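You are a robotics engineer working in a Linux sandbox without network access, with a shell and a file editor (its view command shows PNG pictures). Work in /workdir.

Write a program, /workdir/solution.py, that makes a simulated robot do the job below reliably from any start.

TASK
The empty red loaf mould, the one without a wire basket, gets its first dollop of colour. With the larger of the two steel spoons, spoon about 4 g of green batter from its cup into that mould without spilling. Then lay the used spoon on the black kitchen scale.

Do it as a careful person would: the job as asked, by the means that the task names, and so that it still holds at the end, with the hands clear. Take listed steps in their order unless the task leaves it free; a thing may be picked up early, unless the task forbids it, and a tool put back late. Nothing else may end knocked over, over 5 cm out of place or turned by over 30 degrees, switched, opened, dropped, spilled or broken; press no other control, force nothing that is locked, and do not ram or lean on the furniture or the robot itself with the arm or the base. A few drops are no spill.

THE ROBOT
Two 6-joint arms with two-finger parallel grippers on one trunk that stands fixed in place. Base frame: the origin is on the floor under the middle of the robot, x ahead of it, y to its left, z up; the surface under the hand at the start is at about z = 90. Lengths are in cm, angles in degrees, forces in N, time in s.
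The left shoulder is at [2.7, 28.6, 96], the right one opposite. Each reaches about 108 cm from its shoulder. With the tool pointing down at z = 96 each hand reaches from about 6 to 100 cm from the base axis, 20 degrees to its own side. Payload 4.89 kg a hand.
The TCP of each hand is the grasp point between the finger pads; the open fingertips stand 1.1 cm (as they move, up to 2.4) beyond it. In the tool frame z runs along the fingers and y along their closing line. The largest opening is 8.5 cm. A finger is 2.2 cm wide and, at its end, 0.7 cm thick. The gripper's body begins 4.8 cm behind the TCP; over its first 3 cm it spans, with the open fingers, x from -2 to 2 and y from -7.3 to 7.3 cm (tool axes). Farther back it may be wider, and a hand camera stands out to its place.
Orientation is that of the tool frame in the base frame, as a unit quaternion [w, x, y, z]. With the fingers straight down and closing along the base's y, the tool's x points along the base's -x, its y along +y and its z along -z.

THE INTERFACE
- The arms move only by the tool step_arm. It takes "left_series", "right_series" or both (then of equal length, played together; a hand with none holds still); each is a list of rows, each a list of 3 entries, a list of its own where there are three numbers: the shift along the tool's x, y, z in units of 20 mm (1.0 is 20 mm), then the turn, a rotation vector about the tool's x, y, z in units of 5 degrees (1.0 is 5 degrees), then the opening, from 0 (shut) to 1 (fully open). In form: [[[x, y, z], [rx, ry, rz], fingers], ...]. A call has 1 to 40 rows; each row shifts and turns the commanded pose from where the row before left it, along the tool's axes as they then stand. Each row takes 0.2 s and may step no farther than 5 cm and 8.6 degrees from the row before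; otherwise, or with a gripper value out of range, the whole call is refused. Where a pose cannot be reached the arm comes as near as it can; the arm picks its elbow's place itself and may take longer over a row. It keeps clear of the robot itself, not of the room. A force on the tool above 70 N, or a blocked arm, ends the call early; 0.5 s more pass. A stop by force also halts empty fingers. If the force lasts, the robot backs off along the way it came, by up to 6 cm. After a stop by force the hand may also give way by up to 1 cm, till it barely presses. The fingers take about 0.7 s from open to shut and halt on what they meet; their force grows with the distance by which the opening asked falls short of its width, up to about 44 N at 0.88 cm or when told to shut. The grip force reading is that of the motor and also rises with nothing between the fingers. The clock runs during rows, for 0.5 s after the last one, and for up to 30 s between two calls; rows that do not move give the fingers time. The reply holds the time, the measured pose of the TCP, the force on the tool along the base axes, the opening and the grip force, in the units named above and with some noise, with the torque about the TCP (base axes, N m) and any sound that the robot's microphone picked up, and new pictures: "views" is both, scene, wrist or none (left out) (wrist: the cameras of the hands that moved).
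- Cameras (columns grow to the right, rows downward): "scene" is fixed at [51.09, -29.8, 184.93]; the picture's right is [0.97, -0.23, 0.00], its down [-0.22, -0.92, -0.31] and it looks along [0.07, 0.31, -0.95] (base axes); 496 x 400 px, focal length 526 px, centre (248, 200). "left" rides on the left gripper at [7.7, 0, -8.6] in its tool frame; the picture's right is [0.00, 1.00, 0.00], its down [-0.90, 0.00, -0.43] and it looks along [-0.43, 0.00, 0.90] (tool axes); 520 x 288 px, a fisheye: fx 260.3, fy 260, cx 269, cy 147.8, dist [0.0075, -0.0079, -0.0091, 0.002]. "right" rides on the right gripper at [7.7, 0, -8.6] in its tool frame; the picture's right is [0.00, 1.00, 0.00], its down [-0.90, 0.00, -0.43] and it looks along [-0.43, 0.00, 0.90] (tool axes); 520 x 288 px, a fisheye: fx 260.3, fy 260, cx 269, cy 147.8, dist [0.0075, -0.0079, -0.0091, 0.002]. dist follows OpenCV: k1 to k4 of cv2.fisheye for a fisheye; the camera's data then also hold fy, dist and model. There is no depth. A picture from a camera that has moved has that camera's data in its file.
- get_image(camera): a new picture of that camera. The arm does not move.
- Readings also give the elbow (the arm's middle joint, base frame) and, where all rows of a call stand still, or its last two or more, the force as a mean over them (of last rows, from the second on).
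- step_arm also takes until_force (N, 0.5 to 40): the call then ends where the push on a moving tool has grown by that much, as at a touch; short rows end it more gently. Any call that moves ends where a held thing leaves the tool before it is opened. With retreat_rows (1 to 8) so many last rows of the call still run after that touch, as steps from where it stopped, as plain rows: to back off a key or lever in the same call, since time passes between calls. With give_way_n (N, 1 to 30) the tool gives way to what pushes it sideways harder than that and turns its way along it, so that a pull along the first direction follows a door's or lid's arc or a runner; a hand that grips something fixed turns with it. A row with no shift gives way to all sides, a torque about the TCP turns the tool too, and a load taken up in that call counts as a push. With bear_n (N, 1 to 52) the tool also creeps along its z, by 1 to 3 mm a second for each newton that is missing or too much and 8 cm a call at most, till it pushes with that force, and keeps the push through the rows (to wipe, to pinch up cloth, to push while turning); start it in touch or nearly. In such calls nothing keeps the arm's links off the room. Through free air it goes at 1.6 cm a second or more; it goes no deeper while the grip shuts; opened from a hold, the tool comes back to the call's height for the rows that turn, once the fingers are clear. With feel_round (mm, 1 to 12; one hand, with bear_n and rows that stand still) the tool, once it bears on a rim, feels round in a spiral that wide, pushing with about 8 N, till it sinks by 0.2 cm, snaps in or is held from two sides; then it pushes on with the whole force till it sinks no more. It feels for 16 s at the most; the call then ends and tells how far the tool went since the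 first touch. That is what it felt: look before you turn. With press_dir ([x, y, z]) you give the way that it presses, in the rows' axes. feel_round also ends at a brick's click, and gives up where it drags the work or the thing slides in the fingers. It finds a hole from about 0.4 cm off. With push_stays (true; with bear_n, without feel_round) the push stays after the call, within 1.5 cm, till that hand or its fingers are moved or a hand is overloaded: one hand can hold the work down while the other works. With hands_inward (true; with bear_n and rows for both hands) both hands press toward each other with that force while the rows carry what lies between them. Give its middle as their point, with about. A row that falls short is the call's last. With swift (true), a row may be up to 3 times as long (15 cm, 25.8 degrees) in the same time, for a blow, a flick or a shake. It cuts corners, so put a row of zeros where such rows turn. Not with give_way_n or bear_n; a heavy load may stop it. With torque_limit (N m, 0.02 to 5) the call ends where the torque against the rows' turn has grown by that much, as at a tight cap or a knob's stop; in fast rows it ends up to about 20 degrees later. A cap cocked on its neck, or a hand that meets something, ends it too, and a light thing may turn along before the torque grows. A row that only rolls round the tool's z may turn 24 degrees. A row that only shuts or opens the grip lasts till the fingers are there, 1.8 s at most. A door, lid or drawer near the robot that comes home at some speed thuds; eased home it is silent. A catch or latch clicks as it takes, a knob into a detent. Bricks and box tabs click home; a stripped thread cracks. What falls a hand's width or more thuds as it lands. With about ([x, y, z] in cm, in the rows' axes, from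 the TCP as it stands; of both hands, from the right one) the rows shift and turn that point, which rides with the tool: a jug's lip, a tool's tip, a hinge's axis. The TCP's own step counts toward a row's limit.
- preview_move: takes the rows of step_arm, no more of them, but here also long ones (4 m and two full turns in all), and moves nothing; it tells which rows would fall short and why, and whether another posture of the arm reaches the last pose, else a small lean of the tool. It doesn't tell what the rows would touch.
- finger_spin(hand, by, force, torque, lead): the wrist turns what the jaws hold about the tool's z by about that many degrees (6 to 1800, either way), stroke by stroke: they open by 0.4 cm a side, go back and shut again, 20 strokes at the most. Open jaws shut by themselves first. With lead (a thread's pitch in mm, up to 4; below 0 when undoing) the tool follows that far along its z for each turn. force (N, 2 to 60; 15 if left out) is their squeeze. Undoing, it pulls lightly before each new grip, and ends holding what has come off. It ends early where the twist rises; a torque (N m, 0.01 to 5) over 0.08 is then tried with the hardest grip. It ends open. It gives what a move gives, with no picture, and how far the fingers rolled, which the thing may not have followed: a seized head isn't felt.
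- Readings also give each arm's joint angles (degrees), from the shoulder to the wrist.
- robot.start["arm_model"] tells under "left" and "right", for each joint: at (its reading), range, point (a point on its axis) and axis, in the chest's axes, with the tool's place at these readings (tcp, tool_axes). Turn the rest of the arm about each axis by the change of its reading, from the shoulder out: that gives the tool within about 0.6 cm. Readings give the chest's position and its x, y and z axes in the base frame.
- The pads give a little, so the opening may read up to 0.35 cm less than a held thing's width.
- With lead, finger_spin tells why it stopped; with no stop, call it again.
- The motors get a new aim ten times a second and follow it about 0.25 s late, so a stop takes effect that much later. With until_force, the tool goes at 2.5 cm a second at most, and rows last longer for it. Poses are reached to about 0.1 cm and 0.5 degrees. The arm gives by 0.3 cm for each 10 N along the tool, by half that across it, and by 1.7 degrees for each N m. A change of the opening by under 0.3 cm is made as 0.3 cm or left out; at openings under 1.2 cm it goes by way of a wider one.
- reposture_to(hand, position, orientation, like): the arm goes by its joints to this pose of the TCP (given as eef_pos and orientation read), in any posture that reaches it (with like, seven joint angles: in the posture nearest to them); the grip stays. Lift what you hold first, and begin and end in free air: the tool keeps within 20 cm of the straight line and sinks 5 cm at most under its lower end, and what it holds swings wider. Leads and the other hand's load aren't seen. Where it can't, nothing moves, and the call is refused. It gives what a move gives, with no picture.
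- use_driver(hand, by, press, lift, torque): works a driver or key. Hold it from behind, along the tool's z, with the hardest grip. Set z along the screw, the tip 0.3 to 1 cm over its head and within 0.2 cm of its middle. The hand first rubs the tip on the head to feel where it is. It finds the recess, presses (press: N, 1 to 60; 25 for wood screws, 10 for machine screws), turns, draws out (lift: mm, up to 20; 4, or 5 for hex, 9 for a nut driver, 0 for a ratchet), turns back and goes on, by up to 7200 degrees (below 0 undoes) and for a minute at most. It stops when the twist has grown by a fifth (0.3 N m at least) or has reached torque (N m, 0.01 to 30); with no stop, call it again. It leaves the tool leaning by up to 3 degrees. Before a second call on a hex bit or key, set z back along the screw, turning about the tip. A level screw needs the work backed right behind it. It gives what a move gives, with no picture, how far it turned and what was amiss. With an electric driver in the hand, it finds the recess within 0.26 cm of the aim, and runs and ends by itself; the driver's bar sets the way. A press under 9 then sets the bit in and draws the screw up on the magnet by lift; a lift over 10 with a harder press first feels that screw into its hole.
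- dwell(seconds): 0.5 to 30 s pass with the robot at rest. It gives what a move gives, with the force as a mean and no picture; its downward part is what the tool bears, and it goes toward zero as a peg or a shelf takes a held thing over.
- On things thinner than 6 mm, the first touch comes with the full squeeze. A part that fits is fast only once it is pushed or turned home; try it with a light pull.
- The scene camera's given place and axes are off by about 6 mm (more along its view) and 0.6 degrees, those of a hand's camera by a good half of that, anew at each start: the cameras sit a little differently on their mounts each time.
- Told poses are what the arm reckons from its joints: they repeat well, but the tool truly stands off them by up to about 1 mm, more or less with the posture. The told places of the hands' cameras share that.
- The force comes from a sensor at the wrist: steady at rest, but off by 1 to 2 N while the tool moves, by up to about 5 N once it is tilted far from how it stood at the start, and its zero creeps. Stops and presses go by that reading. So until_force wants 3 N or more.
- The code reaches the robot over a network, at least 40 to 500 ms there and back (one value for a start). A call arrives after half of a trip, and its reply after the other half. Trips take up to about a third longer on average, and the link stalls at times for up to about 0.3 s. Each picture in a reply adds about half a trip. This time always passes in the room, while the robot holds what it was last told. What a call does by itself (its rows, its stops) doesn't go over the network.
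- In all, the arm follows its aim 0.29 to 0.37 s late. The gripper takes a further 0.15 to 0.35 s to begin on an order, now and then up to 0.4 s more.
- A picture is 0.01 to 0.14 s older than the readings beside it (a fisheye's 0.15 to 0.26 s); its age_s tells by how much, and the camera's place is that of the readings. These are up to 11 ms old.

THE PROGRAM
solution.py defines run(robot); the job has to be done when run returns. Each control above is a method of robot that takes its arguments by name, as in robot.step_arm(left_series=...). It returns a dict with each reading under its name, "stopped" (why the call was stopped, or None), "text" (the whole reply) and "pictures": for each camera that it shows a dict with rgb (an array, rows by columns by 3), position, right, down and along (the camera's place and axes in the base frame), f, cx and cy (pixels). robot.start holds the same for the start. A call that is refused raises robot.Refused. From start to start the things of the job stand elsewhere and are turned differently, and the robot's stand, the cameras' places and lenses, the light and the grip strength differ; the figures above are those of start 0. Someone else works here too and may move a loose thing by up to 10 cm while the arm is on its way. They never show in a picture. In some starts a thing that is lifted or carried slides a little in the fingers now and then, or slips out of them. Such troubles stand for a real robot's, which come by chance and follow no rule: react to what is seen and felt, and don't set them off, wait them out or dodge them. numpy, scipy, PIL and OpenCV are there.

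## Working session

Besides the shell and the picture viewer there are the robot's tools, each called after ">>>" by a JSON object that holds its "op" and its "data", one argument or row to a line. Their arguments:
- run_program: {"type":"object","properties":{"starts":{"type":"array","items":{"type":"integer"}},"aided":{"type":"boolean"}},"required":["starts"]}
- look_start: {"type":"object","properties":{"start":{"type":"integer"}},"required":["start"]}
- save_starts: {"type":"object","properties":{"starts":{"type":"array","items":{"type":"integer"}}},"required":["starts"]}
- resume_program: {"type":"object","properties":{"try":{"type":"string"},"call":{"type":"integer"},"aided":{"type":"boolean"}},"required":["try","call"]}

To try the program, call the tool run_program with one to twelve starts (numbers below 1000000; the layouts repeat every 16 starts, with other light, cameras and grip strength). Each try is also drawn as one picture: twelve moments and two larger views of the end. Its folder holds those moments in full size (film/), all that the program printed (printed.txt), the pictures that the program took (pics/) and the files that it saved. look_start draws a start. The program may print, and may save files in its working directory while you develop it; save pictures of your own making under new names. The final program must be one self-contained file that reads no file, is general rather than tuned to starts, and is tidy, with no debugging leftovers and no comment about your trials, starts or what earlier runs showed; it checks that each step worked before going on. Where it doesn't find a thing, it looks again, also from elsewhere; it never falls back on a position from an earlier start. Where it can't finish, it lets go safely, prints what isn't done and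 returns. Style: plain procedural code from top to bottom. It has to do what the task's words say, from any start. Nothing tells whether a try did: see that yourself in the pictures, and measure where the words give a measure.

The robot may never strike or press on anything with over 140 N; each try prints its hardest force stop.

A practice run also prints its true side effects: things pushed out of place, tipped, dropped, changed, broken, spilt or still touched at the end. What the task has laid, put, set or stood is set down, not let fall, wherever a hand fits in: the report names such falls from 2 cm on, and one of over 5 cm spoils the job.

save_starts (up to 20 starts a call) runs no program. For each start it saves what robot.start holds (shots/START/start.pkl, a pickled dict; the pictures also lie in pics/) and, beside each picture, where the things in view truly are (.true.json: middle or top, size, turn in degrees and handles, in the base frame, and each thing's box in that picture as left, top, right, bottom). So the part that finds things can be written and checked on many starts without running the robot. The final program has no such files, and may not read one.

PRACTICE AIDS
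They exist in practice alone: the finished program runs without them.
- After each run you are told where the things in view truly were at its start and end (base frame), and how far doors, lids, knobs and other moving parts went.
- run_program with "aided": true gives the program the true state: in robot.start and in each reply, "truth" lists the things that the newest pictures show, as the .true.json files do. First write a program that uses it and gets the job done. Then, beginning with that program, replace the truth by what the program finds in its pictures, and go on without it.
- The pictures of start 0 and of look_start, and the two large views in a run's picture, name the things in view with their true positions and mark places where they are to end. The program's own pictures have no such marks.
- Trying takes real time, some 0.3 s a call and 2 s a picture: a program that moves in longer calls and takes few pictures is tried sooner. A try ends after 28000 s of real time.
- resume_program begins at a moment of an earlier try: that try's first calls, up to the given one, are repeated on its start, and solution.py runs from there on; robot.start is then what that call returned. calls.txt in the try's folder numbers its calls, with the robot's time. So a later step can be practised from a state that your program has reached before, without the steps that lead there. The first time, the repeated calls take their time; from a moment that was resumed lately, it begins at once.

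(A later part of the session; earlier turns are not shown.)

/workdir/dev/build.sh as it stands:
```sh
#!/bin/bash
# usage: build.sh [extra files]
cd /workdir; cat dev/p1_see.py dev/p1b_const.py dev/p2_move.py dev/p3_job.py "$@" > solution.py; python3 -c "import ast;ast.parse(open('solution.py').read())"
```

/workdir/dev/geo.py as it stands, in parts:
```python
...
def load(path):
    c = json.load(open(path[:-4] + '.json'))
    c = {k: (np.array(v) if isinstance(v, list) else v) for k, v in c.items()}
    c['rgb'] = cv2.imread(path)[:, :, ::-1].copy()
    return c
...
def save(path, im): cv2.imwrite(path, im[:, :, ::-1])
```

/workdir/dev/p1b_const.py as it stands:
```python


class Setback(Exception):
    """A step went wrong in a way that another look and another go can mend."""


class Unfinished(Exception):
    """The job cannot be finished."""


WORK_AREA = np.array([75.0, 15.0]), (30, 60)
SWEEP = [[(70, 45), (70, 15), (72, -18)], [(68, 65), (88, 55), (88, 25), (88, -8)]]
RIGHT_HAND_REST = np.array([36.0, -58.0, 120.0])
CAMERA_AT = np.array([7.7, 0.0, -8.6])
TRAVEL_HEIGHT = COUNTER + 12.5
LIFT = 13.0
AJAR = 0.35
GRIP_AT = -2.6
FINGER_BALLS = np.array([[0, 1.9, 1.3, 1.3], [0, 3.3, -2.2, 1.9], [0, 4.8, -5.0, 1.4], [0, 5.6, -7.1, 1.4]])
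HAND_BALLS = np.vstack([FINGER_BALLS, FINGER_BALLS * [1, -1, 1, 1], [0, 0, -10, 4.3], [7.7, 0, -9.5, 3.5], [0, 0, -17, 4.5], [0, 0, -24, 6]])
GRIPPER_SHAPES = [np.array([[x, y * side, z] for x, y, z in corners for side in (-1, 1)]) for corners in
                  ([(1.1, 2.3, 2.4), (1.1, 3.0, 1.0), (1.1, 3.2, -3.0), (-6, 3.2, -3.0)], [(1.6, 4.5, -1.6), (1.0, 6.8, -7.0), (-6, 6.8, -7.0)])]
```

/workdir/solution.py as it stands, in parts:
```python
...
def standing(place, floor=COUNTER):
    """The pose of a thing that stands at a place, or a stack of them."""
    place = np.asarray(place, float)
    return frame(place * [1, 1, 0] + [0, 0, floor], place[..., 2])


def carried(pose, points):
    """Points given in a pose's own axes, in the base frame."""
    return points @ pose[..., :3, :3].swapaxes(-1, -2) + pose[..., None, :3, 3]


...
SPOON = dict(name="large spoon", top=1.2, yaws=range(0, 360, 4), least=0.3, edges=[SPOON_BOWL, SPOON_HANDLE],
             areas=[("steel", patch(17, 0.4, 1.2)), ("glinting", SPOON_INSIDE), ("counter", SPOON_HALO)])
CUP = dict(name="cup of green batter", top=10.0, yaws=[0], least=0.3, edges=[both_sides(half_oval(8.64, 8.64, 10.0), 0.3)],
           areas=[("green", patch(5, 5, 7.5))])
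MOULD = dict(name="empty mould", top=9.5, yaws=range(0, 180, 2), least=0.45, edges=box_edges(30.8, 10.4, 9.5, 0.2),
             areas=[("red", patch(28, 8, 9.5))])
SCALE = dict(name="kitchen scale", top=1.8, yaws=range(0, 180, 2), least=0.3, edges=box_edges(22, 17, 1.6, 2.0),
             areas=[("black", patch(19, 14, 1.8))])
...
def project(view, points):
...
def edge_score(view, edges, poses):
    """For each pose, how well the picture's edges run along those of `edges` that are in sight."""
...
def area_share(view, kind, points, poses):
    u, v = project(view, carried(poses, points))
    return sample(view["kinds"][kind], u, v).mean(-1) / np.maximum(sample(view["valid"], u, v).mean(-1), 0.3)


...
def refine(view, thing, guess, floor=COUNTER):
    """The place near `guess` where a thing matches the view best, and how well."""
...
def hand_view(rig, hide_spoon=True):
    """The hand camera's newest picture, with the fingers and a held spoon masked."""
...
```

>>> {"op": "run_program", "data": {
  "starts": [0,2,5,8,11,14],
  "aided": true
}}

```text
start 0: the program crashed; ended at 123 s after 40 calls; force stops 0; side effects: dessert spoon is still touched; picture: runs/011_start0/film.png
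truly, at the start (base frame, cm): spoon middle [58.9, 10.6, 90.9], turned 74.0 degrees; cup of green batter middle [60.5, -10.1, 95.0], turned 85.0 degrees; empty loaf mould middle [78.4, -0.5, 94.7], turned -98.0 degrees; kitchen scale pan top [71.8, -27.0, 91.8], turned -90.0 degrees; kitchen scale tare button middle [61.4, -32.5, 91.9], slid to -0.0 (shut 0.0, open 0.2); kitchen scale middle [70.0, -27.0, 90.9], turned -90.0 degrees; empty mixing cup middle [87.0, -52.5, 95.0], turned -90.0 degrees; swirl stick middle [93.0, -42.5, 90.3], turned 1.0 degrees; teal spatula spoon middle [93.0, -37.5, 90.4], turned 6.0 degrees; pink spatula spoon middle [86.2, 30.8, 90.4], turned -47.0 degrees; soap trimming middle [70.2, -73.2, 90.4], turned -65.0 degrees
truly, at the end (base frame, cm): spoon middle [71.8, -5.1, 117.1], turned -60.0 degrees; cup of green batter middle [60.5, -10.1, 95.0], turned 85.0 degrees; empty loaf mould middle [78.4, -0.5, 94.7], turned -98.0 degrees; kitchen scale pan top [71.8, -27.0, 91.8], turned -90.0 degrees; kitchen scale middle [70.0, -27.0, 90.9], turned -90.0 degrees; wire basket middle [101.4, 5.2, 95.7], turned -79.0 degrees; rainbow soap loaf middle [101.5, 4.9, 95.2]; loaf mould middle [101.5, 5.0, 95.3], turned -79.0 degrees; kitchen scale tare button middle [61.4, -32.5, 91.9], slid to -0.0 (shut 0.0, open 0.2)
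truly, parts that move: kitchen scale tare button slides from 0 (shut) to 2 (open) mm: -0 at the start, -0 to -0 on the way, -0 at the end; key of the stick blender slides from 0 (shut) to 3 (open) mm: -0 at the start, -0 to -0 on the way, -0 at the end
.75] open 0.99 43.9 F [-0.6, 0.5, -2.4] None
  t 81.4 [ 66.47  32.27 105.73] open 0.99 44.3 F [-0.9, 0.7, -2.4] None
{'name': 'spoon', 'centre': [69.3, 29.1, 103.9], 'size': [18.9, 3.9, 1.8], 'yaw': -51.0, 'tilt': 14, 'foot_top_z': [102.5, 105.3], 'handles': [[67.6, 31.1, 103.9]]}
find hand empty mould [78.54 -0.5  81.91] 0.86 next 0.44 err [0.14 0.  ] -0.1 tilt 0
{'name': 'spoon', 'centre': [62.3, 3.4, 116.7], 'size': [18.9, 3.9, 1.8], 'yaw': -57.0, 'tilt': 14, 'foot_top_z': [115.3, 118.0], 'handles': [[60.9, 5.6, 116.7]]}
find hand kitchen scale [ 70.36 -26.89   0.17] 0.73 next 0.35 err [0.36 0.11] 0.2 tilt 0
{'name': 'spoon', 'centre': [55.6, -18.7, 108.8], 'size': [18.9, 3.9, 1.8], 'yaw': -74.0, 'tilt': 14, 'foot_top_z': [107.3, 110.2], 'handles': [[54.9, -16.1, 108.8]]}
find hand cup of green batter [ 60.37 -10.11   0.  ] 0.21 next 0.08 err [-0.13 -0.01] 0.0 tilt 0
find scene cup of green batter [60.73 -8.69  0.  ] 0.90 next 0.37 
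find hand cup of green batter [ 60.35 -10.13   0.  ] 0.23 next 0.08 err [-0.15 -0.03] 0.0 tilt 0
find hand cup of green batter [ 60.35 -10.11   0.  ] 0.13 next 0.00 err [-0.15 -0.01] 0.0 tilt 0
find hand cup of green batter [54.18 58.68  0.  ] 0.00 next 0.00 err [-6.32 68.78] 0.0 tilt 0
find hand cup of green batter [70.43  2.68  0.  ] 0.00 next 0.00 err [ 9.93 12.78] 0.0 tilt 0
find hand cup of green batter [ 60.83 -10.48   0.  ] 0.18 next 0.00 err [ 0.33 -0.38] 0.0 tilt 0
find scene cup of green batter [60.71 -8.72  0.  ] 0.43 next 0.06 
find hand cup of green batter [ 60.38 -10.11   0.  ] 0.22 next 0.08 err [-0.12 -0.01] 0.0 tilt 0
find hand cup of green batter [53.93 61.68  0.  ] 0.00 next 0.00 err [-6.57 71.78] 0.0 tilt 0
find hand cup of green batter [74.18 57.68  0.  ] 0.00 next 0.00 err [13.68 67.78] 0.0 tilt 0
find hand cup of green batter [100.18  12.18   0.  ] 0.00 next 0.00 err [39.68 22.28] 0.0 tilt 0
find hand cup of green batter [80.43  7.93  0.  ] 0.00 next 0.00 err [19.93 18.03] 0.0 tilt 0
Traceback (most recent call last):
  File "solution.py", line 611, in run
    locate(rig, thing); print(_truth(rig, "spoon"))
    ~~~~~~^^^^^^^^^^^^
  File "solution.py", line 446, in locate
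    raise Unfinished(f"the {thing['name']} was not found")
<run_path>.Unfinished: the cup of green batter was not found

start 2: the program crashed; ended at 146 s after 35 calls; force stops 0; side effects: none; picture: runs/011_start2/film.png
truly, at the start (base frame, cm): spoon middle [61.0, 44.5, 90.9], turned 16.0 degrees; cup of green batter middle [65.8, 7.6, 95.0], turned -41.0 degrees; empty loaf mould middle [84.1, -1.3, 94.7], turned 93.0 degrees; kitchen scale pan top [71.8, -32.0, 91.8], turned -90.0 degrees; kitchen scale tare button middle [61.4, -37.5, 91.9], slid to -0.0 (shut 0.0, open 0.2); kitchen scale middle [70.0, -32.0, 90.9], turned -90.0 degrees; pink spatula spoon middle [86.2, 25.8, 90.4], turned -47.0 degrees
truly, at the end (base frame, cm): spoon middle [65.1, 44.3, 90.9], turned -44.0 degrees; cup of green batter middle [65.8, 7.6, 95.0], turned -41.0 degrees; empty loaf mould middle [84.1, -1.3, 94.7], turned 93.0 degrees; kitchen scale pan top [71.8, -32.0, 91.8], turned -90.0 degrees; rainbow soap loaf middle [101.5, -0.1, 95.2]; wire basket middle [101.4, 0.2, 95.7], turned -79.0 degrees; loaf mould middle [101.5, 0.0, 95.3], turned -79.0 degrees; pink spatula spoon middle [86.2, 25.8, 90.4], turned -47.0 degrees; kitchen scale tare button middle [61.4, -37.5, 91.9], slid to -0.0 (shut 0.0, open 0.2); kitchen scale middle [70.0, -32.0, 90.9], turned -90.0 degrees
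truly, parts that move: kitchen scale tare button slides from 0 (shut) to 2 (open) mm: -0 at the start, -0 to -0 on the way, -0 at the end; top left drawer unit drawer slides from 0 (shut) to 475 (open) mm: 0 at the start, 0 to 0 on the way, 0 at the end; second left drawer unit drawer slides from 0 (shut) to 475 (open) mm: 0 at the start, 0 to 0 on the way, 0 at the end; dial turns from 0 (shut) to 355 (open) degrees: 0 at the start, 0 to 0 on the way, 0 at the end; hot plate stir dial turns from 0 (shut) to 180 (open) degrees: 0 at the start, 0 to 0 on the way, 0 at the end
n 3.0 0.1 F [0.1, 0.3, 1.4] stopped in row 14 (left hand): the force on the tool changed by as much as was asked; the commanded pose now lies on the row's line, as far along as the tool got
  t 43.6 [61.22 44.3  92.57] open 0.76 42.3 F [0.1, -0.6, 0.3] None
  t 55.8 [65.25 44.23 92.56] open 0.76 42.5 F [-0.5, -0.6, 0.8] None
  t 58.0 [65.25 44.23 92.57] open 3.0 0.0 F [-0.5, -0.5, 0.7] None
find hand large spoon [ 65.17  44.39 314.97] 0.23 next 0.13 err [0.07 0.09] -1.0 tilt 17
find scene large spoon [ 66.03  42.68 315.59] 0.43 next 0.20 
find hand large spoon [ 65.27  44.27 315.27] 0.23 next 0.12 err [ 0.17 -0.03] -0.7 tilt 17
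find hand large spoon [ 71.84 -23.98 351.61] 0.20 next 0.19 err [  6.74 -68.28] 35.6 tilt 17
find hand large spoon [ 59.03 -32.14 284.58] 0.16 next 0.13 err [ -6.07 -76.44] -31.4 tilt 17
find hand large spoon [ 65.15  44.05 319.71] 0.22 next 0.10 err [ 0.05 -0.25] 3.7 tilt 17
find hand large spoon [ 65.17  44.38 315.24] 0.26 next 0.12 err [0.07 0.08] -0.8 tilt 17
find hand large spoon [ 84.66  26.15 317.03] 0.13 next 0.08 err [ 19.56 -18.15] 1.0 tilt 17
find hand large spoon [ 59.36 -32.28 281.07] 0.20 next 0.11 err [ -5.74 -76.58] -34.9 tilt 17
find scene large spoon [ 66.14  42.55 315.37] 0.58 next 0.20 
find hand large spoon [ 65.31  44.35 315.88] 0.25 next 0.12 err [0.21 0.05] -0.1 tilt 17
find hand large spoon [ 71.84 -24.   351.77] 0.20 next 0.20 err [  6.74 -68.3 ] 35.8 tilt 17
find hand large spoon [ 58.56 -32.14 287.57] 0.17 next 0.12 err [ -6.54 -76.44] -28.4 tilt 17
find hand large spoon [80.77 67.62 44.43] 0.13 next 0.10 err [15.67 23.32] 88.4 tilt 17
find hand large spoon [ 96.39  62.84 355.61] 0.16 next 0.10 err [31.29 18.54] 39.6 tilt 17
find hand large spoon [ 83.25  20.91 316.66] 0.10 next 0.10 err [ 18.15 -23.39] 0.7 tilt 17
find hand large spoon [ 79.5  -24.3  170.93] 0.14 next 0.07 err [ 14.4 -68.6] -145.1 tilt 17
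Traceback (most recent call last):
  File "solution.py", line 608, in run
    if rig["hold"] is None: take_spoon(rig)
                            ~~~~~~~~~~^^^^^
  File "solution.py", line 538, in take_spoon
    place = locate(rig, SPOON)
  File "solution.py", line 446, in locate
    raise Unfinished(f"the {thing['name']} was not found")
<run_path>.Unfinished: the large spoon was not found

start 5: the program ran to its end; ended at 154 s after 47 calls; force stops 0; side effects: dessert spoon was dropped, not set down; spoon was let fall 11 cm into its place; picture: runs/011_start5/film.png
truly, at the start (base frame, cm): spoon middle [63.6, 46.0, 90.9], turned 42.0 degrees; cup of green batter middle [63.3, 18.0, 95.0], turned -171.0 degrees; empty loaf mould middle [85.0, 5.0, 94.7], turned -90.0 degrees; kitchen scale pan top [76.8, -27.0, 91.8], turned -90.0 degrees; kitchen scale tare button middle [66.4, -32.5, 91.9], slid to -0.0 (shut 0.0, open 0.2); kitchen scale middle [75.0, -27.0, 90.9], turned -90.0 degrees
truly, at the end (base frame, cm): spoon middle [58.1, 43.6, 90.1], turned 2.0 degrees; cup of green batter middle [63.3, 18.0, 95.0], turned -171.0 degrees; empty loaf mould middle [85.0, 5.0, 94.7], turned -90.0 degrees; kitchen scale pan top [76.8, -27.0, 91.8], turned -90.0 degrees; pink spatula spoon middle [91.2, 30.8, 90.4], turned -47.0 degrees
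truly, parts that move: kitchen scale tare button slides from 0 (shut) to 2 (open) mm: -0 at the start, -0 to -0 on the way, -0 at the end; top left drawer unit drawer slides from 0 (shut) to 475 (open) mm: 0 at the start, 0 to 0 on the way, 0 at the end
ext 0.12 err [0.39 0.07] -0.7 tilt 0
near large spoon [63.94 45.88 42.24] 0.48 err [ 0.34 -0.12] 0.2 tilt 0
  t 48.1 [60.85 43.09 92.58] open 3.0 0.1 F [0.0, 2.6, 3.4] stopped in row 15 (left hand): the force on the tool changed by as much as was asked; the commanded pose now lies on the row's line, as far along as the tool got
  t 51.5 [60.86 43.07 92.75] open 1.0 36.6 F [-0.8, 2.3, 2.0] None
SETBACK the spoon has slipped out of the fingers
  t 57.6 [ 60.91  43.09 105.78] open 3.0 0.0 F [-0.4, 2.0, 1.9] None
find hand large spoon [ 57.95  43.71 360.34] 0.23 next 0.12 err [-0.15  0.11] -1.7 tilt 8
find hand large spoon [58.23 43.6   0.47] 0.38 next 0.18 err [ 0.13 -0.  ] -1.5 tilt 8
near large spoon [58.36 43.42  2.1 ] 0.48 err [ 0.26 -0.18] 0.1 tilt 8
  t 86.8 [54.22 43.27 92.15] open 3.0 0.1 F [-1.2, 2.7, 1.9] None
  t 90.1 [54.22 43.27 92.68] open 0.0 29.3 F [-1.5, 2.7, 1.3] None
  t 92.5 [54.22 43.27 92.68] open 3.0 0.1 F [-1.6, 2.4, 1.4] None
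SETBACK the fingers did not close on the handle
  t 94.2 [54.22 43.26 92.68] open 3.0 0.0 F [-1.3, 2.4, 1.2] None
find hand large spoon [58.73 43.58  0.58] 0.36 next 0.17 err [ 0.63 -0.02] -1.4 tilt 8
near large spoon [58.23 43.45  1.52] 0.51 err [ 0.13 -0.15] -0.5 tilt 8
  t 106.6 [54.1  43.31 92.09] open 3.0 0.1 F [-0.8, 2.2, 1.4] None
  t 110.0 [54.07 43.34 92.61] open 0.0 29.5 F [-1.1, 2.3, 1.5] None
  t 112.2 [54.07 43.34 92.6 ] open 3.0 0.1 F [-1.1, 2.3, 1.3] None
SETBACK the fingers did not close on the handle
  t 113.9 [54.07 43.34 92.6 ] open 3.0 0.1 F [-1.0, 2.1, 1.6] None
find hand large spoon [58.74 43.62  0.68] 0.39 next 0.18 err [0.64 0.02] -1.3 tilt 8
near large spoon [58.59 43.58 -3.29] 0.53 err [ 0.49 -0.02] -5.3 tilt 8
  t 126.7 [54.4  43.86 92.05] open 3.0 0.1 F [-1.4, 2.1, 1.9] None
  t 129.9 [54.39 43.86 92.68] open 0.0 29.6 F [-1.2, 2.2, 1.1] None
  t 132.1 [54.39 43.86 92.68] open 3.0 0.0 F [-1.3, 2.0, 1.1] None
SETBACK the fingers did not close on the handle
  t 133.8 [54.39 43.86 92.68] open 3.0 0.0 F [-1.1, 2.4, 1.0] None
find hand large spoon [58.76 43.62  0.35] 0.40 next 0.18 err [0.66 0.02] -1.7 tilt 8
near large spoon [58.65 43.49 -2.44] 0.50 err [ 0.55 -0.11] -4.4 tilt 8
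  t 146.1 [54.49 43.65 92.18] open 3.0 0.0 F [-1.3, 2.4, 1.6] None
  t 149.5 [54.48 43.66 92.67] open 0.0 29.5 F [-0.8, 2.2, 1.0] None
  t 151.7 [54.48 43.66 92.67] open 3.0 0.0 F [-0.8, 2.2, 1.2] None
SETBACK the fingers did not close on the handle
  t 153.4 [54.48 43.66 92.67] open 3.0 0.0 F [-0.7, 2.1, 1.3] None

start 8: the program crashed; ended at 86 s after 19 calls; force stops 0; side effects: none; picture: runs/011_start8/film.png
truly, at the start (base frame, cm): spoon middle [94.1, 46.2, 90.9], turned 22.0 degrees; cup of green batter middle [65.6, 8.0, 95.0], turned 17.0 degrees; empty loaf mould middle [85.0, 5.0, 94.7], turned -90.0 degrees; kitchen scale pan top [76.8, -27.0, 91.8], turned -90.0 degrees; kitchen scale tare button middle [66.4, -32.5, 91.9], slid to -0.0 (shut 0.0, open 0.2); kitchen scale middle [75.0, -27.0, 90.9], turned -90.0 degrees
truly, at the end (base frame, cm): spoon middle [94.1, 46.2, 90.9], turned 22.0 degrees; cup of green batter middle [65.6, 8.0, 95.0], turned 17.0 degrees; empty loaf mould middle [85.0, 5.0, 94.7], turned -90.0 degrees; kitchen scale pan top [76.8, -27.0, 91.8], turned -90.0 degrees; wire basket middle [106.4, 5.2, 95.7], turned -79.0 degrees; rainbow soap loaf middle [106.5, 5.0, 95.2]; loaf mould middle [106.5, 5.0, 95.3], turned -79.0 degrees; pink spatula spoon middle [91.2, 30.8, 90.4], turned -47.0 degrees; kitchen scale middle [75.0, -27.0, 90.9], turned -90.0 degrees; kitchen scale tare button middle [66.4, -32.5, 91.9], slid to -0.0 (shut 0.0, open 0.2)
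truly, parts that move: kitchen scale tare button slides from 0 (shut) to 2 (open) mm: -0 at the start, -0 to -0 on the way, -0 at the end; dial turns from 0 (shut) to 355 (open) degrees: 0 at the start, 0 to 0 on the way, 0 at the end; top left drawer unit drawer slides from 0 (shut) to 475 (open) mm: 0 at the start, 0 to 0 on the way, 0 at the end
find scene cup of green batter [66.    7.87  0.  ] 0.68 next 0.41 
find scene empty mould [86.15  4.92 90.24] 0.73 next 0.64 
find scene kitchen scale [ 75.91 -27.01   2.01] 0.82 next 0.40 
shift [ 0.69  0.08 -0.86]
find scene large spoon [ 99.95 -37.55   9.81] 0.33 next 0.33 
find hand large spoon [93.04 46.03 24.86] 0.21 next 0.20 err [-1.06 -0.17] 2.9 tilt 0
find hand large spoon [ 80.66 -18.64 184.94] 0.22 next 0.18 err [-13.44 -64.84] 162.9 tilt 0
find hand large spoon [ 64.65 -26.44 277.08] 0.23 next 0.16 err [-29.45 -72.64] -104.9 tilt 0
find hand large spoon [ 80.45 -18.59 184.74] 0.22 next 0.19 err [-13.65 -64.79] 162.7 tilt 0
find hand large spoon [56.79 34.78 99.98] 0.03 next 0.03 err [-37.31 -11.42] 78.0 tilt 0
find hand large spoon [ 69.44   8.58 295.91] 0.09 next 0.07 err [-24.66 -37.62] -86.1 tilt 0
find hand large spoon [ 64.32 -23.32 283.78] 0.12 next 0.12 err [-29.78 -69.52] -98.2 tilt 0
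find scene large spoon [94.47 45.97 22.06] 0.34 next 0.33 
find hand large spoon [94.26 46.45 20.74] 0.27 next 0.10 err [0.16 0.25] -1.3 tilt 0
find hand large spoon [ 80.54 -18.62 185.04] 0.22 next 0.19 err [-13.56 -64.82] 163.0 tilt 0
find hand large spoon [ 64.64 -26.38 276.45] 0.22 next 0.17 err [-29.46 -72.58] -105.6 tilt 0
find hand large spoon [ 80.36 -18.66 184.42] 0.22 next 0.18 err [-13.74 -64.86] 162.4 tilt 0
find hand large spoon [55.39 50.19 94.09] 0.09 next 0.08 err [-38.71   3.99] 72.1 tilt 0
find hand large spoon [93.27 46.14 25.94] 0.20 next 0.13 err [-0.83 -0.06] 3.9 tilt 0
find hand large spoon [ 91.16  31.83 307.43] 0.09 next 0.05 err [ -2.94 -14.37] -74.6 tilt 0
find hand large spoon [ 79.31 -18.62 177.29] 0.11 next 0.08 err [-14.79 -64.82] 155.3 tilt 0
Traceback (most recent call last):
  File "solution.py", line 608, in run
    if rig["hold"] is None: take_spoon(rig)
                            ~~~~~~~~~~^^^^^
  File "solution.py", line 538, in take_spoon
    place = locate(rig, SPOON)
  File "solution.py", line 446, in locate
    raise Unfinished(f"the {thing['name']} was not found")
<run_path>.Unfinished: the large spoon was not found

start 11: the program ran to its end; ended at 84 s after 28 calls; force stops 0; side effects: dessert spoon is still touched; picture: runs/011_start11/film.png
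truly, at the start (base frame, cm): spoon middle [59.3, 22.3, 90.9], turned 88.0 degrees; cup of green batter middle [69.6, 15.5, 95.0], turned 94.0 degrees; empty loaf mould middle [82.5, 2.4, 94.7], turned 95.0 degrees; kitchen scale pan top [76.8, -27.0, 91.8], turned -90.0 degrees; kitchen scale tare button middle [66.4, -32.5, 91.9], slid to -0.0 (shut 0.0, open 0.2); kitchen scale middle [75.0, -27.0, 90.9], turned -90.0 degrees
truly, at the end (base frame, cm): spoon middle [52.7, 16.7, 116.7], turned -47.0 degrees; cup of green batter middle [69.6, 15.5, 95.0], turned 94.0 degrees; empty loaf mould middle [82.5, 2.4, 94.7], turned 95.0 degrees; kitchen scale pan top [76.8, -27.0, 91.8], turned -90.0 degrees
truly, parts that move: kitchen scale tare button slides from 0 (shut) to 2 (open) mm: -0 at the start, -0 to -0 on the way, -0 at the end; left bench cupboard door turns from 0 (shut) to 108 (open) degrees: 0 at the start, 0 to 0 on the way, 0 at the end
find scene cup of green batter [69.46 15.84  0.  ] 0.88 next 0.41 
find scene empty mould [82.39  2.85 95.06] 0.78 next 0.36 
find scene kitchen scale [ 74.88 -26.02   0.19] 0.84 next 0.37 
shift [-0.2  -0.31 -0.17]
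find scene large spoon [59.23 22.95 88.27] 0.36 next 0.28 
find hand large spoon [59.47 21.77 91.  ] 0.33 next 0.19 err [ 0.17 -0.53] 3.0 tilt 0
near large spoon [59.33 22.15 89.93] 0.80 err [ 0.03 -0.15] 1.9 tilt 0
  t 30.8 [59.39 23.35 92.59] open 3.0 0.2 F [-0.3, 1.0, 0.7] stopped in row 15 (left hand): the force on the tool changed by as much as was asked; the commanded pose now lies on the row's line, as far along as the tool got
  t 33.7 [59.29 23.29 92.81] open 0.76 31.4 F [0.2, 0.9, -0.7] None
  t 46.1 [74.47 31.2  92.87] open 0.73 31.5 F [0.0, -0.2, 0.8] None
  t 48.0 [74.47 31.2  92.87] open 3.04 0.1 F [0.3, -0.3, 1.0] None
find hand large spoon [ 73.7   31.96 329.95] 0.47 next 0.22 err [0.3  0.06] -0.0 tilt 4
near large spoon [ 73.55  31.86 331.28] 0.65 err [ 0.15 -0.04] 1.3 tilt 4
  t 67.3 [69.97 33.87 92.49] open 3.04 0.0 F [1.8, 1.7, -0.2] stopped in row 15 (left hand): the force on the tool changed by as much as was asked; the commanded pose now lies on the row's line, as far along as the tool got
  t 70.3 [69.9  33.79 92.72] open 0.99 31.8 F [0.7, 1.8, -1.2] None
  t 73.7 [ 69.89  33.84 105.71] open 0.99 33.1 F [1.2, 1.7, -2.7] None
{'name': 'spoon', 'centre': [73.3, 32.0, 103.9], 'size': [18.9, 3.9, 1.8], 'yaw': -29.0, 'tilt': 3, 'foot_top_z': [102.9, 104.9], 'handles': [[71.0, 33.2, 103.8]]}
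find hand empty mould [82.83  2.47 95.07] 0.88 next 0.43 err [0.33 0.07] 0.1 tilt 0
{'name': 'spoon', 'centre': [65.6, 5.2, 116.3], 'size': [18.9, 3.9, 1.8], 'yaw': -52.0, 'tilt': 8, 'foot_top_z': [114.1, 118.4], 'handles': [[64.0, 7.3, 116.6]]}
find hand kitchen scale [ 75.6  -26.89   0.46] 0.68 next 0.34 err [0.6  0.11] 0.5 tilt 0
{'name': 'spoon', 'centre': [59.6, -18.7, 108.4], 'size': [18.9, 3.9, 1.8], 'yaw': -69.0, 'tilt': 8, 'foot_top_z': [106.2, 110.5], 'handles': [[58.6, -16.3, 108.6]]}
find hand cup of green batter [70.09 15.39  0.  ] 0.83 next 0.76 err [ 0.49 -0.11] 0.0 tilt 0
{'name': 'spoon', 'centre': [52.7, 16.7, 116.7], 'size': [18.9, 3.9, 1.8], 'yaw': -47.0, 'tilt': 8, 'foot_top_z': [114.5, 118.9], 'handles': [[50.9, 18.6, 117.0]]}

start 14: the program ran to its end; ended at 149 s after 45 calls; force stops 0; side effects: dessert spoon is still touched; picture: runs/011_start14/film.png
truly, at the start (base frame, cm): spoon middle [62.6, 52.8, 90.9], turned 127.0 degrees; cup of green batter middle [61.7, -7.0, 95.0], turned -110.0 degrees; empty loaf mould middle [88.5, 1.7, 94.7], turned -92.0 degrees; kitchen scale pan top [76.8, -27.0, 91.8], turned -90.0 degrees; kitchen scale tare button middle [66.4, -32.5, 91.9], slid to -0.0 (shut 0.0, open 0.2); kitchen scale middle [75.0, -27.0, 90.9], turned -90.0 degrees
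truly, at the end (base frame, cm): spoon middle [46.6, -1.2, 117.0], turned -66.0 degrees; cup of green batter middle [61.7, -7.0, 95.0], turned -110.0 degrees; empty loaf mould middle [88.5, 1.7, 94.7], turned -92.0 degrees; kitchen scale pan top [76.8, -27.0, 91.8], turned -90.0 degrees
truly, parts that move: kitchen scale tare button slides from 0 (shut) to 2 (open) mm: -0 at the start, -0 to -0 on the way, -0 at the end; top left drawer unit drawer slides from 0 (shut) to 475 (open) mm: 0 at the start, 0 to 0 on the way, 0 at the end; emulsifying disc turns from 0 (shut) to 360 (open) degrees: 0 at the start, 0 to 0 on the way, 0 at the end; second left drawer unit drawer slides from 0 (shut) to 475 (open) mm: 0 at the start, 0 to 0 on the way, 0 at the end
 tool changed by as much as was asked; the commanded pose now lies on the row's line, as far along as the tool got
  t 77.9 [64.8  47.69 92.64] open 0.71 35.5 F [0.3, -0.3, -0.3] None
  t 93.6 [71.39 47.02 92.65] open 0.71 35.7 F [0.1, 0.1, -0.1] None
  t 95.9 [71.37 46.99 92.64] open 2.99 0.0 F [0.0, 0.2, 0.1] None
find hand large spoon [ 71.39  47.   315.73] 0.38 next 0.23 err [ 0.39 -0.3 ] 0.7 tilt 4
near large spoon [ 71.33  46.93 315.86] 0.61 err [ 0.33 -0.37] 0.9 tilt 4
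  t 111.6 [68.29 49.78 92.53] open 2.99 0.2 F [0.4, -0.9, 0.2] stopped in row 14 (left hand): the force on the tool changed by as much as was asked; the commanded pose now lies on the row's line, as far along as the tool got
  t 115.1 [68.39 49.85 92.79] open 0.97 35.9 F [0.3, -0.4, -0.4] None
  t 118.9 [ 68.28  49.79 105.68] open 0.97 35.8 F [0.8, -0.5, -1.5] None
{'name': 'spoon', 'centre': [70.9, 47.2, 103.8], 'size': [18.9, 3.9, 1.8], 'yaw': -44.0, 'tilt': 4, 'foot_top_z': [102.7, 104.8], 'handles': [[69.0, 49.1, 103.7]]}
find hand empty mould [88.77  1.3  88.05] 0.84 next 0.32 err [ 0.27 -0.4 ] 0.1 tilt 0
{'name': 'spoon', 'centre': [71.3, 3.8, 116.5], 'size': [18.9, 3.9, 1.8], 'yaw': -51.0, 'tilt': 4, 'foot_top_z': [115.4, 117.5], 'handles': [[69.7, 5.8, 116.4]]}
find hand kitchen scale [ 75.39 -27.26   0.18] 0.62 next 0.31 err [ 0.39 -0.26] 0.2 tilt 0
{'name': 'spoon', 'centre': [59.5, -19.2, 108.7], 'size': [18.9, 3.9, 1.8], 'yaw': -70.0, 'tilt': 4, 'foot_top_z': [107.6, 109.8], 'handles': [[58.5, -16.7, 108.7]]}
find hand cup of green batter [62.04 -7.41  0.  ] 0.25 next 0.06 err [ 0.34 -0.41] 0.0 tilt 0
find scene cup of green batter [61.42 -6.56  0.  ] 0.86 next 0.64 
find hand cup of green batter [62.06 -7.4   0.  ] 0.20 next 0.05 err [ 0.36 -0.4 ] 0.0 tilt 0
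find hand cup of green batter [62.04 -7.33  0.  ] 0.21 next 0.11 err [ 0.34 -0.33] 0.0 tilt 0
find hand cup of green batter [62.02 -7.38  0.  ] 0.24 next 0.07 err [ 0.32 -0.38] 0.0 tilt 0
find hand cup of green batter [77.43 31.43  0.  ] 0.00 next 0.00 err [15.73 38.43] 0.0 tilt 0
find hand cup of green batter [60.03 -1.84  0.  ] 0.04 next 0.00 err [-1.67  5.16] 0.0 tilt 0
find hand cup of green batter [62.22 -7.33  0.  ] 0.22 next 0.00 err [ 0.52 -0.33] 0.0 tilt 0
find hand cup of green batter [62.06 -7.43  0.  ] 0.35 next 0.09 err [ 0.36 -0.43] 0.0 tilt 0
{'name': 'spoon', 'centre': [46.6, -1.2, 117.0], 'size': [18.9, 3.9, 1.8], 'yaw': -66.0, 'tilt': 4, 'foot_top_z': [115.9, 118.1], 'handles': [[45.5, 1.2, 117.0]]}
```

```bash
cd /workdir; head -22 runs/011_start5/printed.txt | cut -c1-150; head -24 runs/011_start5/calls.txt | tr '\n' ';'; ls runs/011_start5 | tr '\n' ' '; for s in 0 2 14; do echo; echo == $s; grep -n -E "near|SETB|open [01]\.|hand large" runs/011_start$s/printed.txt | head -12 | cut -c1-130; done
```

```text
find scene cup of green batter [63.35 18.63  0.  ] 0.91 next 0.43 
find scene empty mould [85.4   5.94 90.55] 0.79 next 0.59 
find scene kitchen scale [ 75.85 -26.56   0.72] 0.74 next 0.34 
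shift [0.06 0.49 0.35]
find scene large spoon [63.21 46.56 42.38] 0.36 next 0.23 
find hand large spoon [63.99 46.07 41.31] 0.37 next 0.12 err [0.39 0.07] -0.7 tilt 0
near large spoon [63.94 45.88 42.24] 0.48 err [ 0.34 -0.12] 0.2 tilt 0
  t 48.1 [60.85 43.09 92.58] open 3.0 0.1 F [0.0, 2.6, 3.4] stopped in row 15 (left hand): the force on the tool changed by as much as was asked; the 
  t 51.5 [60.86 43.07 92.75] open 1.0 36.6 F [-0.8, 2.3, 2.0] None
SETBACK the spoon has slipped out of the fingers
  t 57.6 [ 60.91  43.09 105.78] open 3.0 0.0 F [-0.4, 2.0, 1.9] None
find hand large spoon [ 57.95  43.71 360.34] 0.23 next 0.12 err [-0.15  0.11] -1.7 tilt 8
find hand large spoon [58.23 43.6   0.47] 0.38 next 0.18 err [ 0.13 -0.  ] -1.5 tilt 8
near large spoon [58.36 43.42  2.1 ] 0.48 err [ 0.26 -0.18] 0.1 tilt 8
  t 86.8 [54.22 43.27 92.15] open 3.0 0.1 F [-1.2, 2.7, 1.9] None
  t 90.1 [54.22 43.27 92.68] open 0.0 29.3 F [-1.5, 2.7, 1.3] None
  t 92.5 [54.22 43.27 92.68] open 3.0 0.1 F [-1.6, 2.4, 1.4] None
SETBACK the fingers did not close on the handle
  t 94.2 [54.22 43.26 92.68] open 3.0 0.0 F [-1.3, 2.4, 1.2] None
find hand large spoon [58.73 43.58  0.58] 0.36 next 0.17 err [ 0.63 -0.02] -1.4 tilt 8
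near large spoon [58.23 43.45  1.52] 0.51 err [ 0.13 -0.15] -0.5 tilt 8
  t 106.6 [54.1  43.31 92.09] open 3.0 0.1 F [-0.8, 2.2, 1.4] None
1 3.6 s step_arm;2 4.0 s get_image;3 10.7 s get_image;4 23.9 s step_arm;5 34.2 s step_arm;6 41.9 s step_arm;7 43.8 s step_arm;8 48.1 s step_arm;9 49.2 s step_arm;10 51.5 s step_arm;11 54.1 s step_arm;12 55.4 s dwell;13 57.6 s step_arm;14 66.5 s step_arm;15 74.5 s step_arm;16 77.4 s step_arm;17 80.7 s step_arm;18 82.6 s step_arm;19 86.8 s step_arm;20 88.0 s step_arm;21 90.1 s step_arm;22 92.5 s step_arm;23 94.2 s step_arm;24 97.3 s step_arm;calls.txt d01_find_spoon.pkl d02_near_spoon.pkl d03_find_spoon.pkl d04_find_spoon.pkl d05_near_spoon.pkl d06_find_spoon.pkl d07_near_spoon.pkl d08_find_spoon.pkl d09_near_spoon.pkl d10_find_spoon.pkl d11_near_spoon.pkl film film.png pics printed.txt solution.py 
== 0
6:find hand large spoon [59.17 10.56 74.24] 0.37 next 0.16 err [ 0.27 -0.04] 0.2 tilt 0
7:near large spoon [58.68 10.85 73.36] 0.74 err [-0.22  0.25] -0.6 tilt 0
9:  t 41.2 [58.71 11.14 92.62] open 0.71 43.1 F [-0.2, -0.6, -0.8] None
10:  t 58.1 [69.47 28.47 92.6 ] open 0.71 42.9 F [-0.7, 0.0, -0.1] None
12:find hand large spoon [ 69.07  29.14 312.81] 0.39 next 0.28 err [0.07 0.34] -0.2 tilt 14
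13:near large spoon [ 69.24  29.12 311.16] 0.66 err [0.24 0.32] -1.8 tilt 14
15:  t 77.7 [66.53 32.26 92.75] open 0.99 43.9 F [-0.6, 0.5, -2.4] None
16:  t 81.4 [ 66.47  32.27 105.73] open 0.99 44.3 F [-0.9, 0.7, -2.4] None

== 2
6:find hand large spoon [61.14 44.44 15.69] 0.32 next 0.11 err [ 0.14 -0.06] -0.3 tilt 0
7:near large spoon [60.94 44.27 15.57] 0.75 err [-0.06 -0.23] -0.4 tilt 0
9:  t 43.6 [61.22 44.3  92.57] open 0.76 42.3 F [0.1, -0.6, 0.3] None
10:  t 55.8 [65.25 44.23 92.56] open 0.76 42.5 F [-0.5, -0.6, 0.8] None
12:find hand large spoon [ 65.17  44.39 314.97] 0.23 next 0.13 err [0.07 0.09] -1.0 tilt 17
14:find hand large spoon [ 65.27  44.27 315.27] 0.23 next 0.12 err [ 0.17 -0.03] -0.7 tilt 17
15:find hand large spoon [ 71.84 -23.98 351.61] 0.20 next 0.19 err [  6.74 -68.28] 35.6 tilt 17
16:find hand large spoon [ 59.03 -32.14 284.58] 0.16 next 0.13 err [ -6.07 -76.44] -31.4 tilt 17
17:find hand large spoon [ 65.15  44.05 319.71] 0.22 next 0.10 err [ 0.05 -0.25] 3.7 tilt 17
18:find hand large spoon [ 65.17  44.38 315.24] 0.26 next 0.12 err [0.07 0.08] -0.8 tilt 17
19:find hand large spoon [ 84.66  26.15 317.03] 0.13 next 0.08 err [ 19.56 -18.15] 1.0 tilt 17
20:find hand large spoon [ 59.36 -32.28 281.07] 0.20 next 0.11 err [ -5.74 -76.58] -34.9 tilt 17

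== 14
6:find hand large spoon [ 62.89  52.82 127.28] 0.47 next 0.22 err [0.29 0.02] 0.3 tilt 0
7:near large spoon [ 63.34  52.65 128.68] 0.17 err [-1.56  5.35] 2.7 tilt 0
8:SETBACK the spoon is no longer where it was seen
10:find hand large spoon [ 65.25  47.17 126.38] 0.40 next 0.21 err [ 0.35 -0.13] 0.4 tilt 0
11:find hand large spoon [ 65.1   47.24 126.16] 0.43 next 0.14 err [ 0.2  -0.06] 0.2 tilt 0
12:near large spoon [ 65.04  47.45 126.61] 0.61 err [0.14 0.15] 0.6 tilt 0
14:  t 77.9 [64.8  47.69 92.64] open 0.71 35.5 F [0.3, -0.3, -0.3] None
15:  t 93.6 [71.39 47.02 92.65] open 0.71 35.7 F [0.1, 0.1, -0.1] None
17:find hand large spoon [ 71.39  47.   315.73] 0.38 next 0.23 err [ 0.39 -0.3 ] 0.7 tilt 4
18:near large spoon [ 71.33  46.93 315.86] 0.61 err [ 0.33 -0.37] 0.9 tilt 4
20:  t 115.1 [68.39 49.85 92.79] open 0.97 35.9 F [0.3, -0.4, -0.4] None
21:  t 118.9 [ 68.28  49.79 105.68] open 0.97 35.8 F [0.8, -0.5, -1.5] None
```

View /workdir/runs/011_start5/film.png

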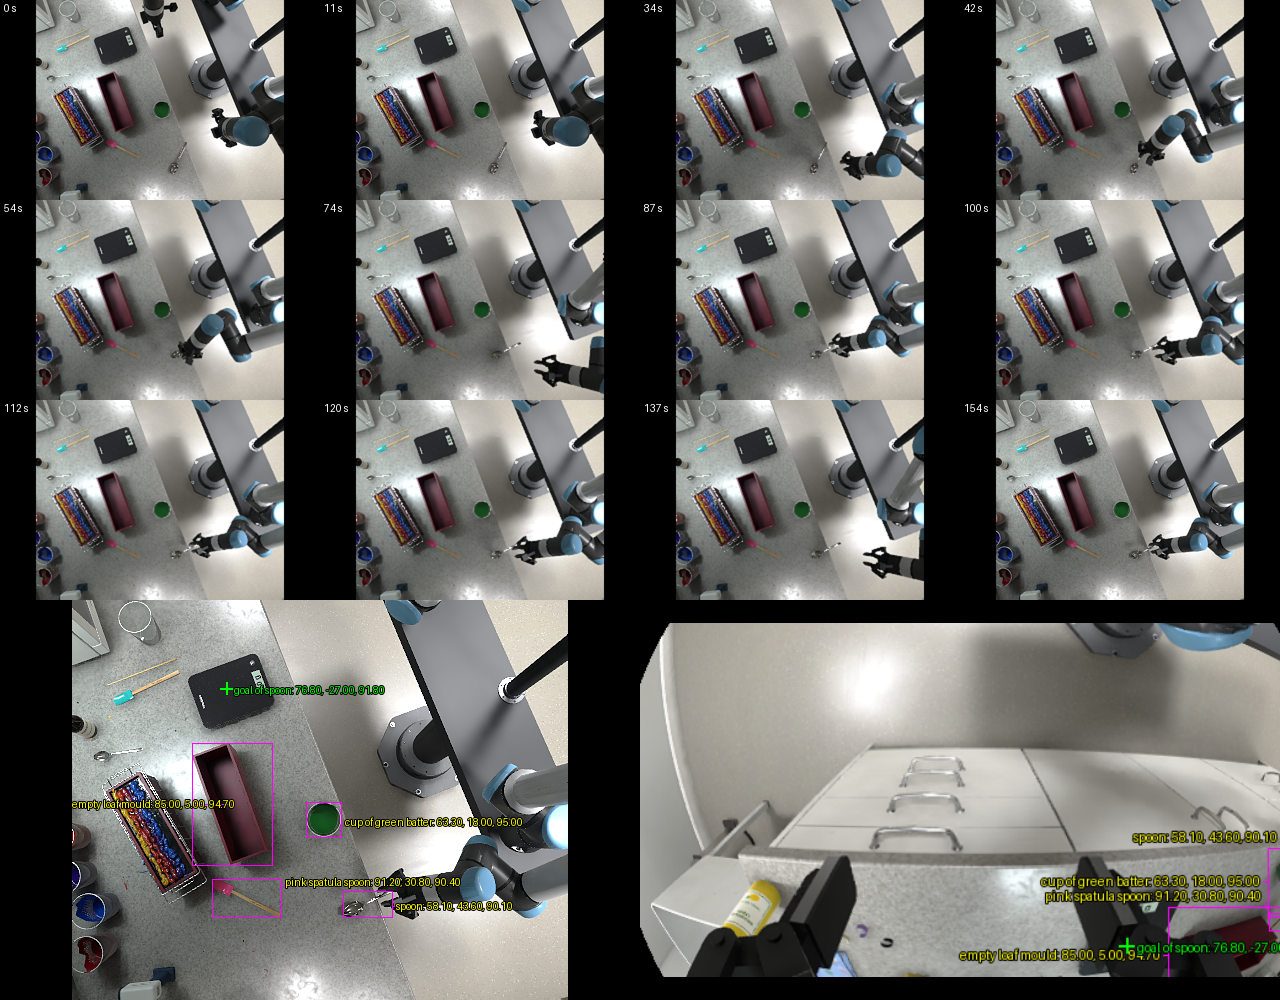

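```bash
cd /workdir; dev/build.sh; cp solution.py /tmp/base.py; cat > dev/v_dump.py <<'E'
import sys, pickle
sys.path.insert(0,'dev'); import geo
exec(open('/tmp/base.py').read())
np.set_printoptions(precision=2, suppress=True, linewidth=200)
TH={'spoon':(SPOON,'spoon',0),'batter':(CUP,'cup of green batter',0),'mould':(MOULD,'empty loaf mould',0),'scale':(SCALE,'kitchen scale',90)}
out=[]
for f in sys.argv[1:]:
    rig=pickle.load(open(f,'rb')); v=hand_view(rig)
    th,n,a=TH.get(f.split('_')[-1][:-4],TH['spoon'])
    t=next(t for t in rig['now']['truth'] if t['name']==n)
    pl,sc=refine(v,th,[*t['centre'][:2],t['yaw']+a]); P=standing(pl)[None]
    print(f,'%.2f'%sc,[edge_score(v,e,P).round(2) for e in th['edges']],[(k,area_share(v,k,p,P).round(2)) for k,p in th['areas']])
    im=np.clip(v['rgb'],0,255); im[v['valid']==0]=im[v['valid']==0]*[1,1,.6]+[0,0,70]; im=cv2.resize(np.clip(im,0,255).astype(np.uint8),None,fx=1.5,fy=1.5)
    for e in th['edges']:
        for u,w in zip(*project(v,carried(P[0],e[0][::2]))): cv2.circle(im,(int(u*1.5+.5),int(w*1.5+.5)),0,(255,0,0),1)
    cv2.putText(im,f[9:],(3,15),0,.5,(255,255,0)); out.append(im)
geo.save('v/a.png',np.vstack([np.hstack(out[i:i+2]) for i in range(0,len(out),2)]))
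E
ls runs/011_start0/*.pkl | head -9 | tr '\n' ' '; python3 dev/v_dump.py runs/011_start2/d0{1,3}_find_spoon.pkl runs/011_start8/d01_find_spoon.pkl runs/011_start0/d04_near_spoon.pkl runs/011_start0/d08_find_batter.pkl runs/011_start0/d07_find_scale.pkl
```

```text
runs/011_start0/d01_find_spoon.pkl runs/011_start0/d02_near_spoon.pkl runs/011_start0/d03_find_spoon.pkl runs/011_start0/d04_near_spoon.pkl runs/011_start0/d05_hold.pkl runs/011_start0/d06_find_mould.pkl runs/011_start0/d07_find_scale.pkl runs/011_start0/d08_find_batter.pkl runs/011_start0/d09_find_batter.pkl runs/011_start2/d01_find_spoon.pkl 0.32 [array([0.5]), array([0.32])] [('steel', array([1.], dtype=float32)), ('glinting', array([0.86], dtype=float32)), ('counter', array([0.92], dtype=float32))]
runs/011_start2/d03_find_spoon.pkl 0.23 [array([0.35]), array([0.54])] [('steel', array([1.], dtype=float32)), ('glinting', array([0.55], dtype=float32)), ('counter', array([0.94], dtype=float32))]
runs/011_start8/d01_find_spoon.pkl 0.20 [array([0.29]), array([0.44])] [('steel', array([1.], dtype=float32)), ('glinting', array([0.6], dtype=float32)), ('counter', array([0.94], dtype=float32))]
runs/011_start0/d04_near_spoon.pkl 0.32 [array([0.62]), array([0.58])] [('steel', array([1.], dtype=float32)), ('glinting', array([0.65], dtype=float32)), ('counter', array([0.83], dtype=float32))]
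runs/011_start0/d08_find_batter.pkl 0.23 [array([0.74])] [('green', array([0.31], dtype=float32))]
runs/011_start0/d07_find_scale.pkl 0.73 [array([0.93]), array([0.96])] [('black', array([0.77], dtype=float32))]
```

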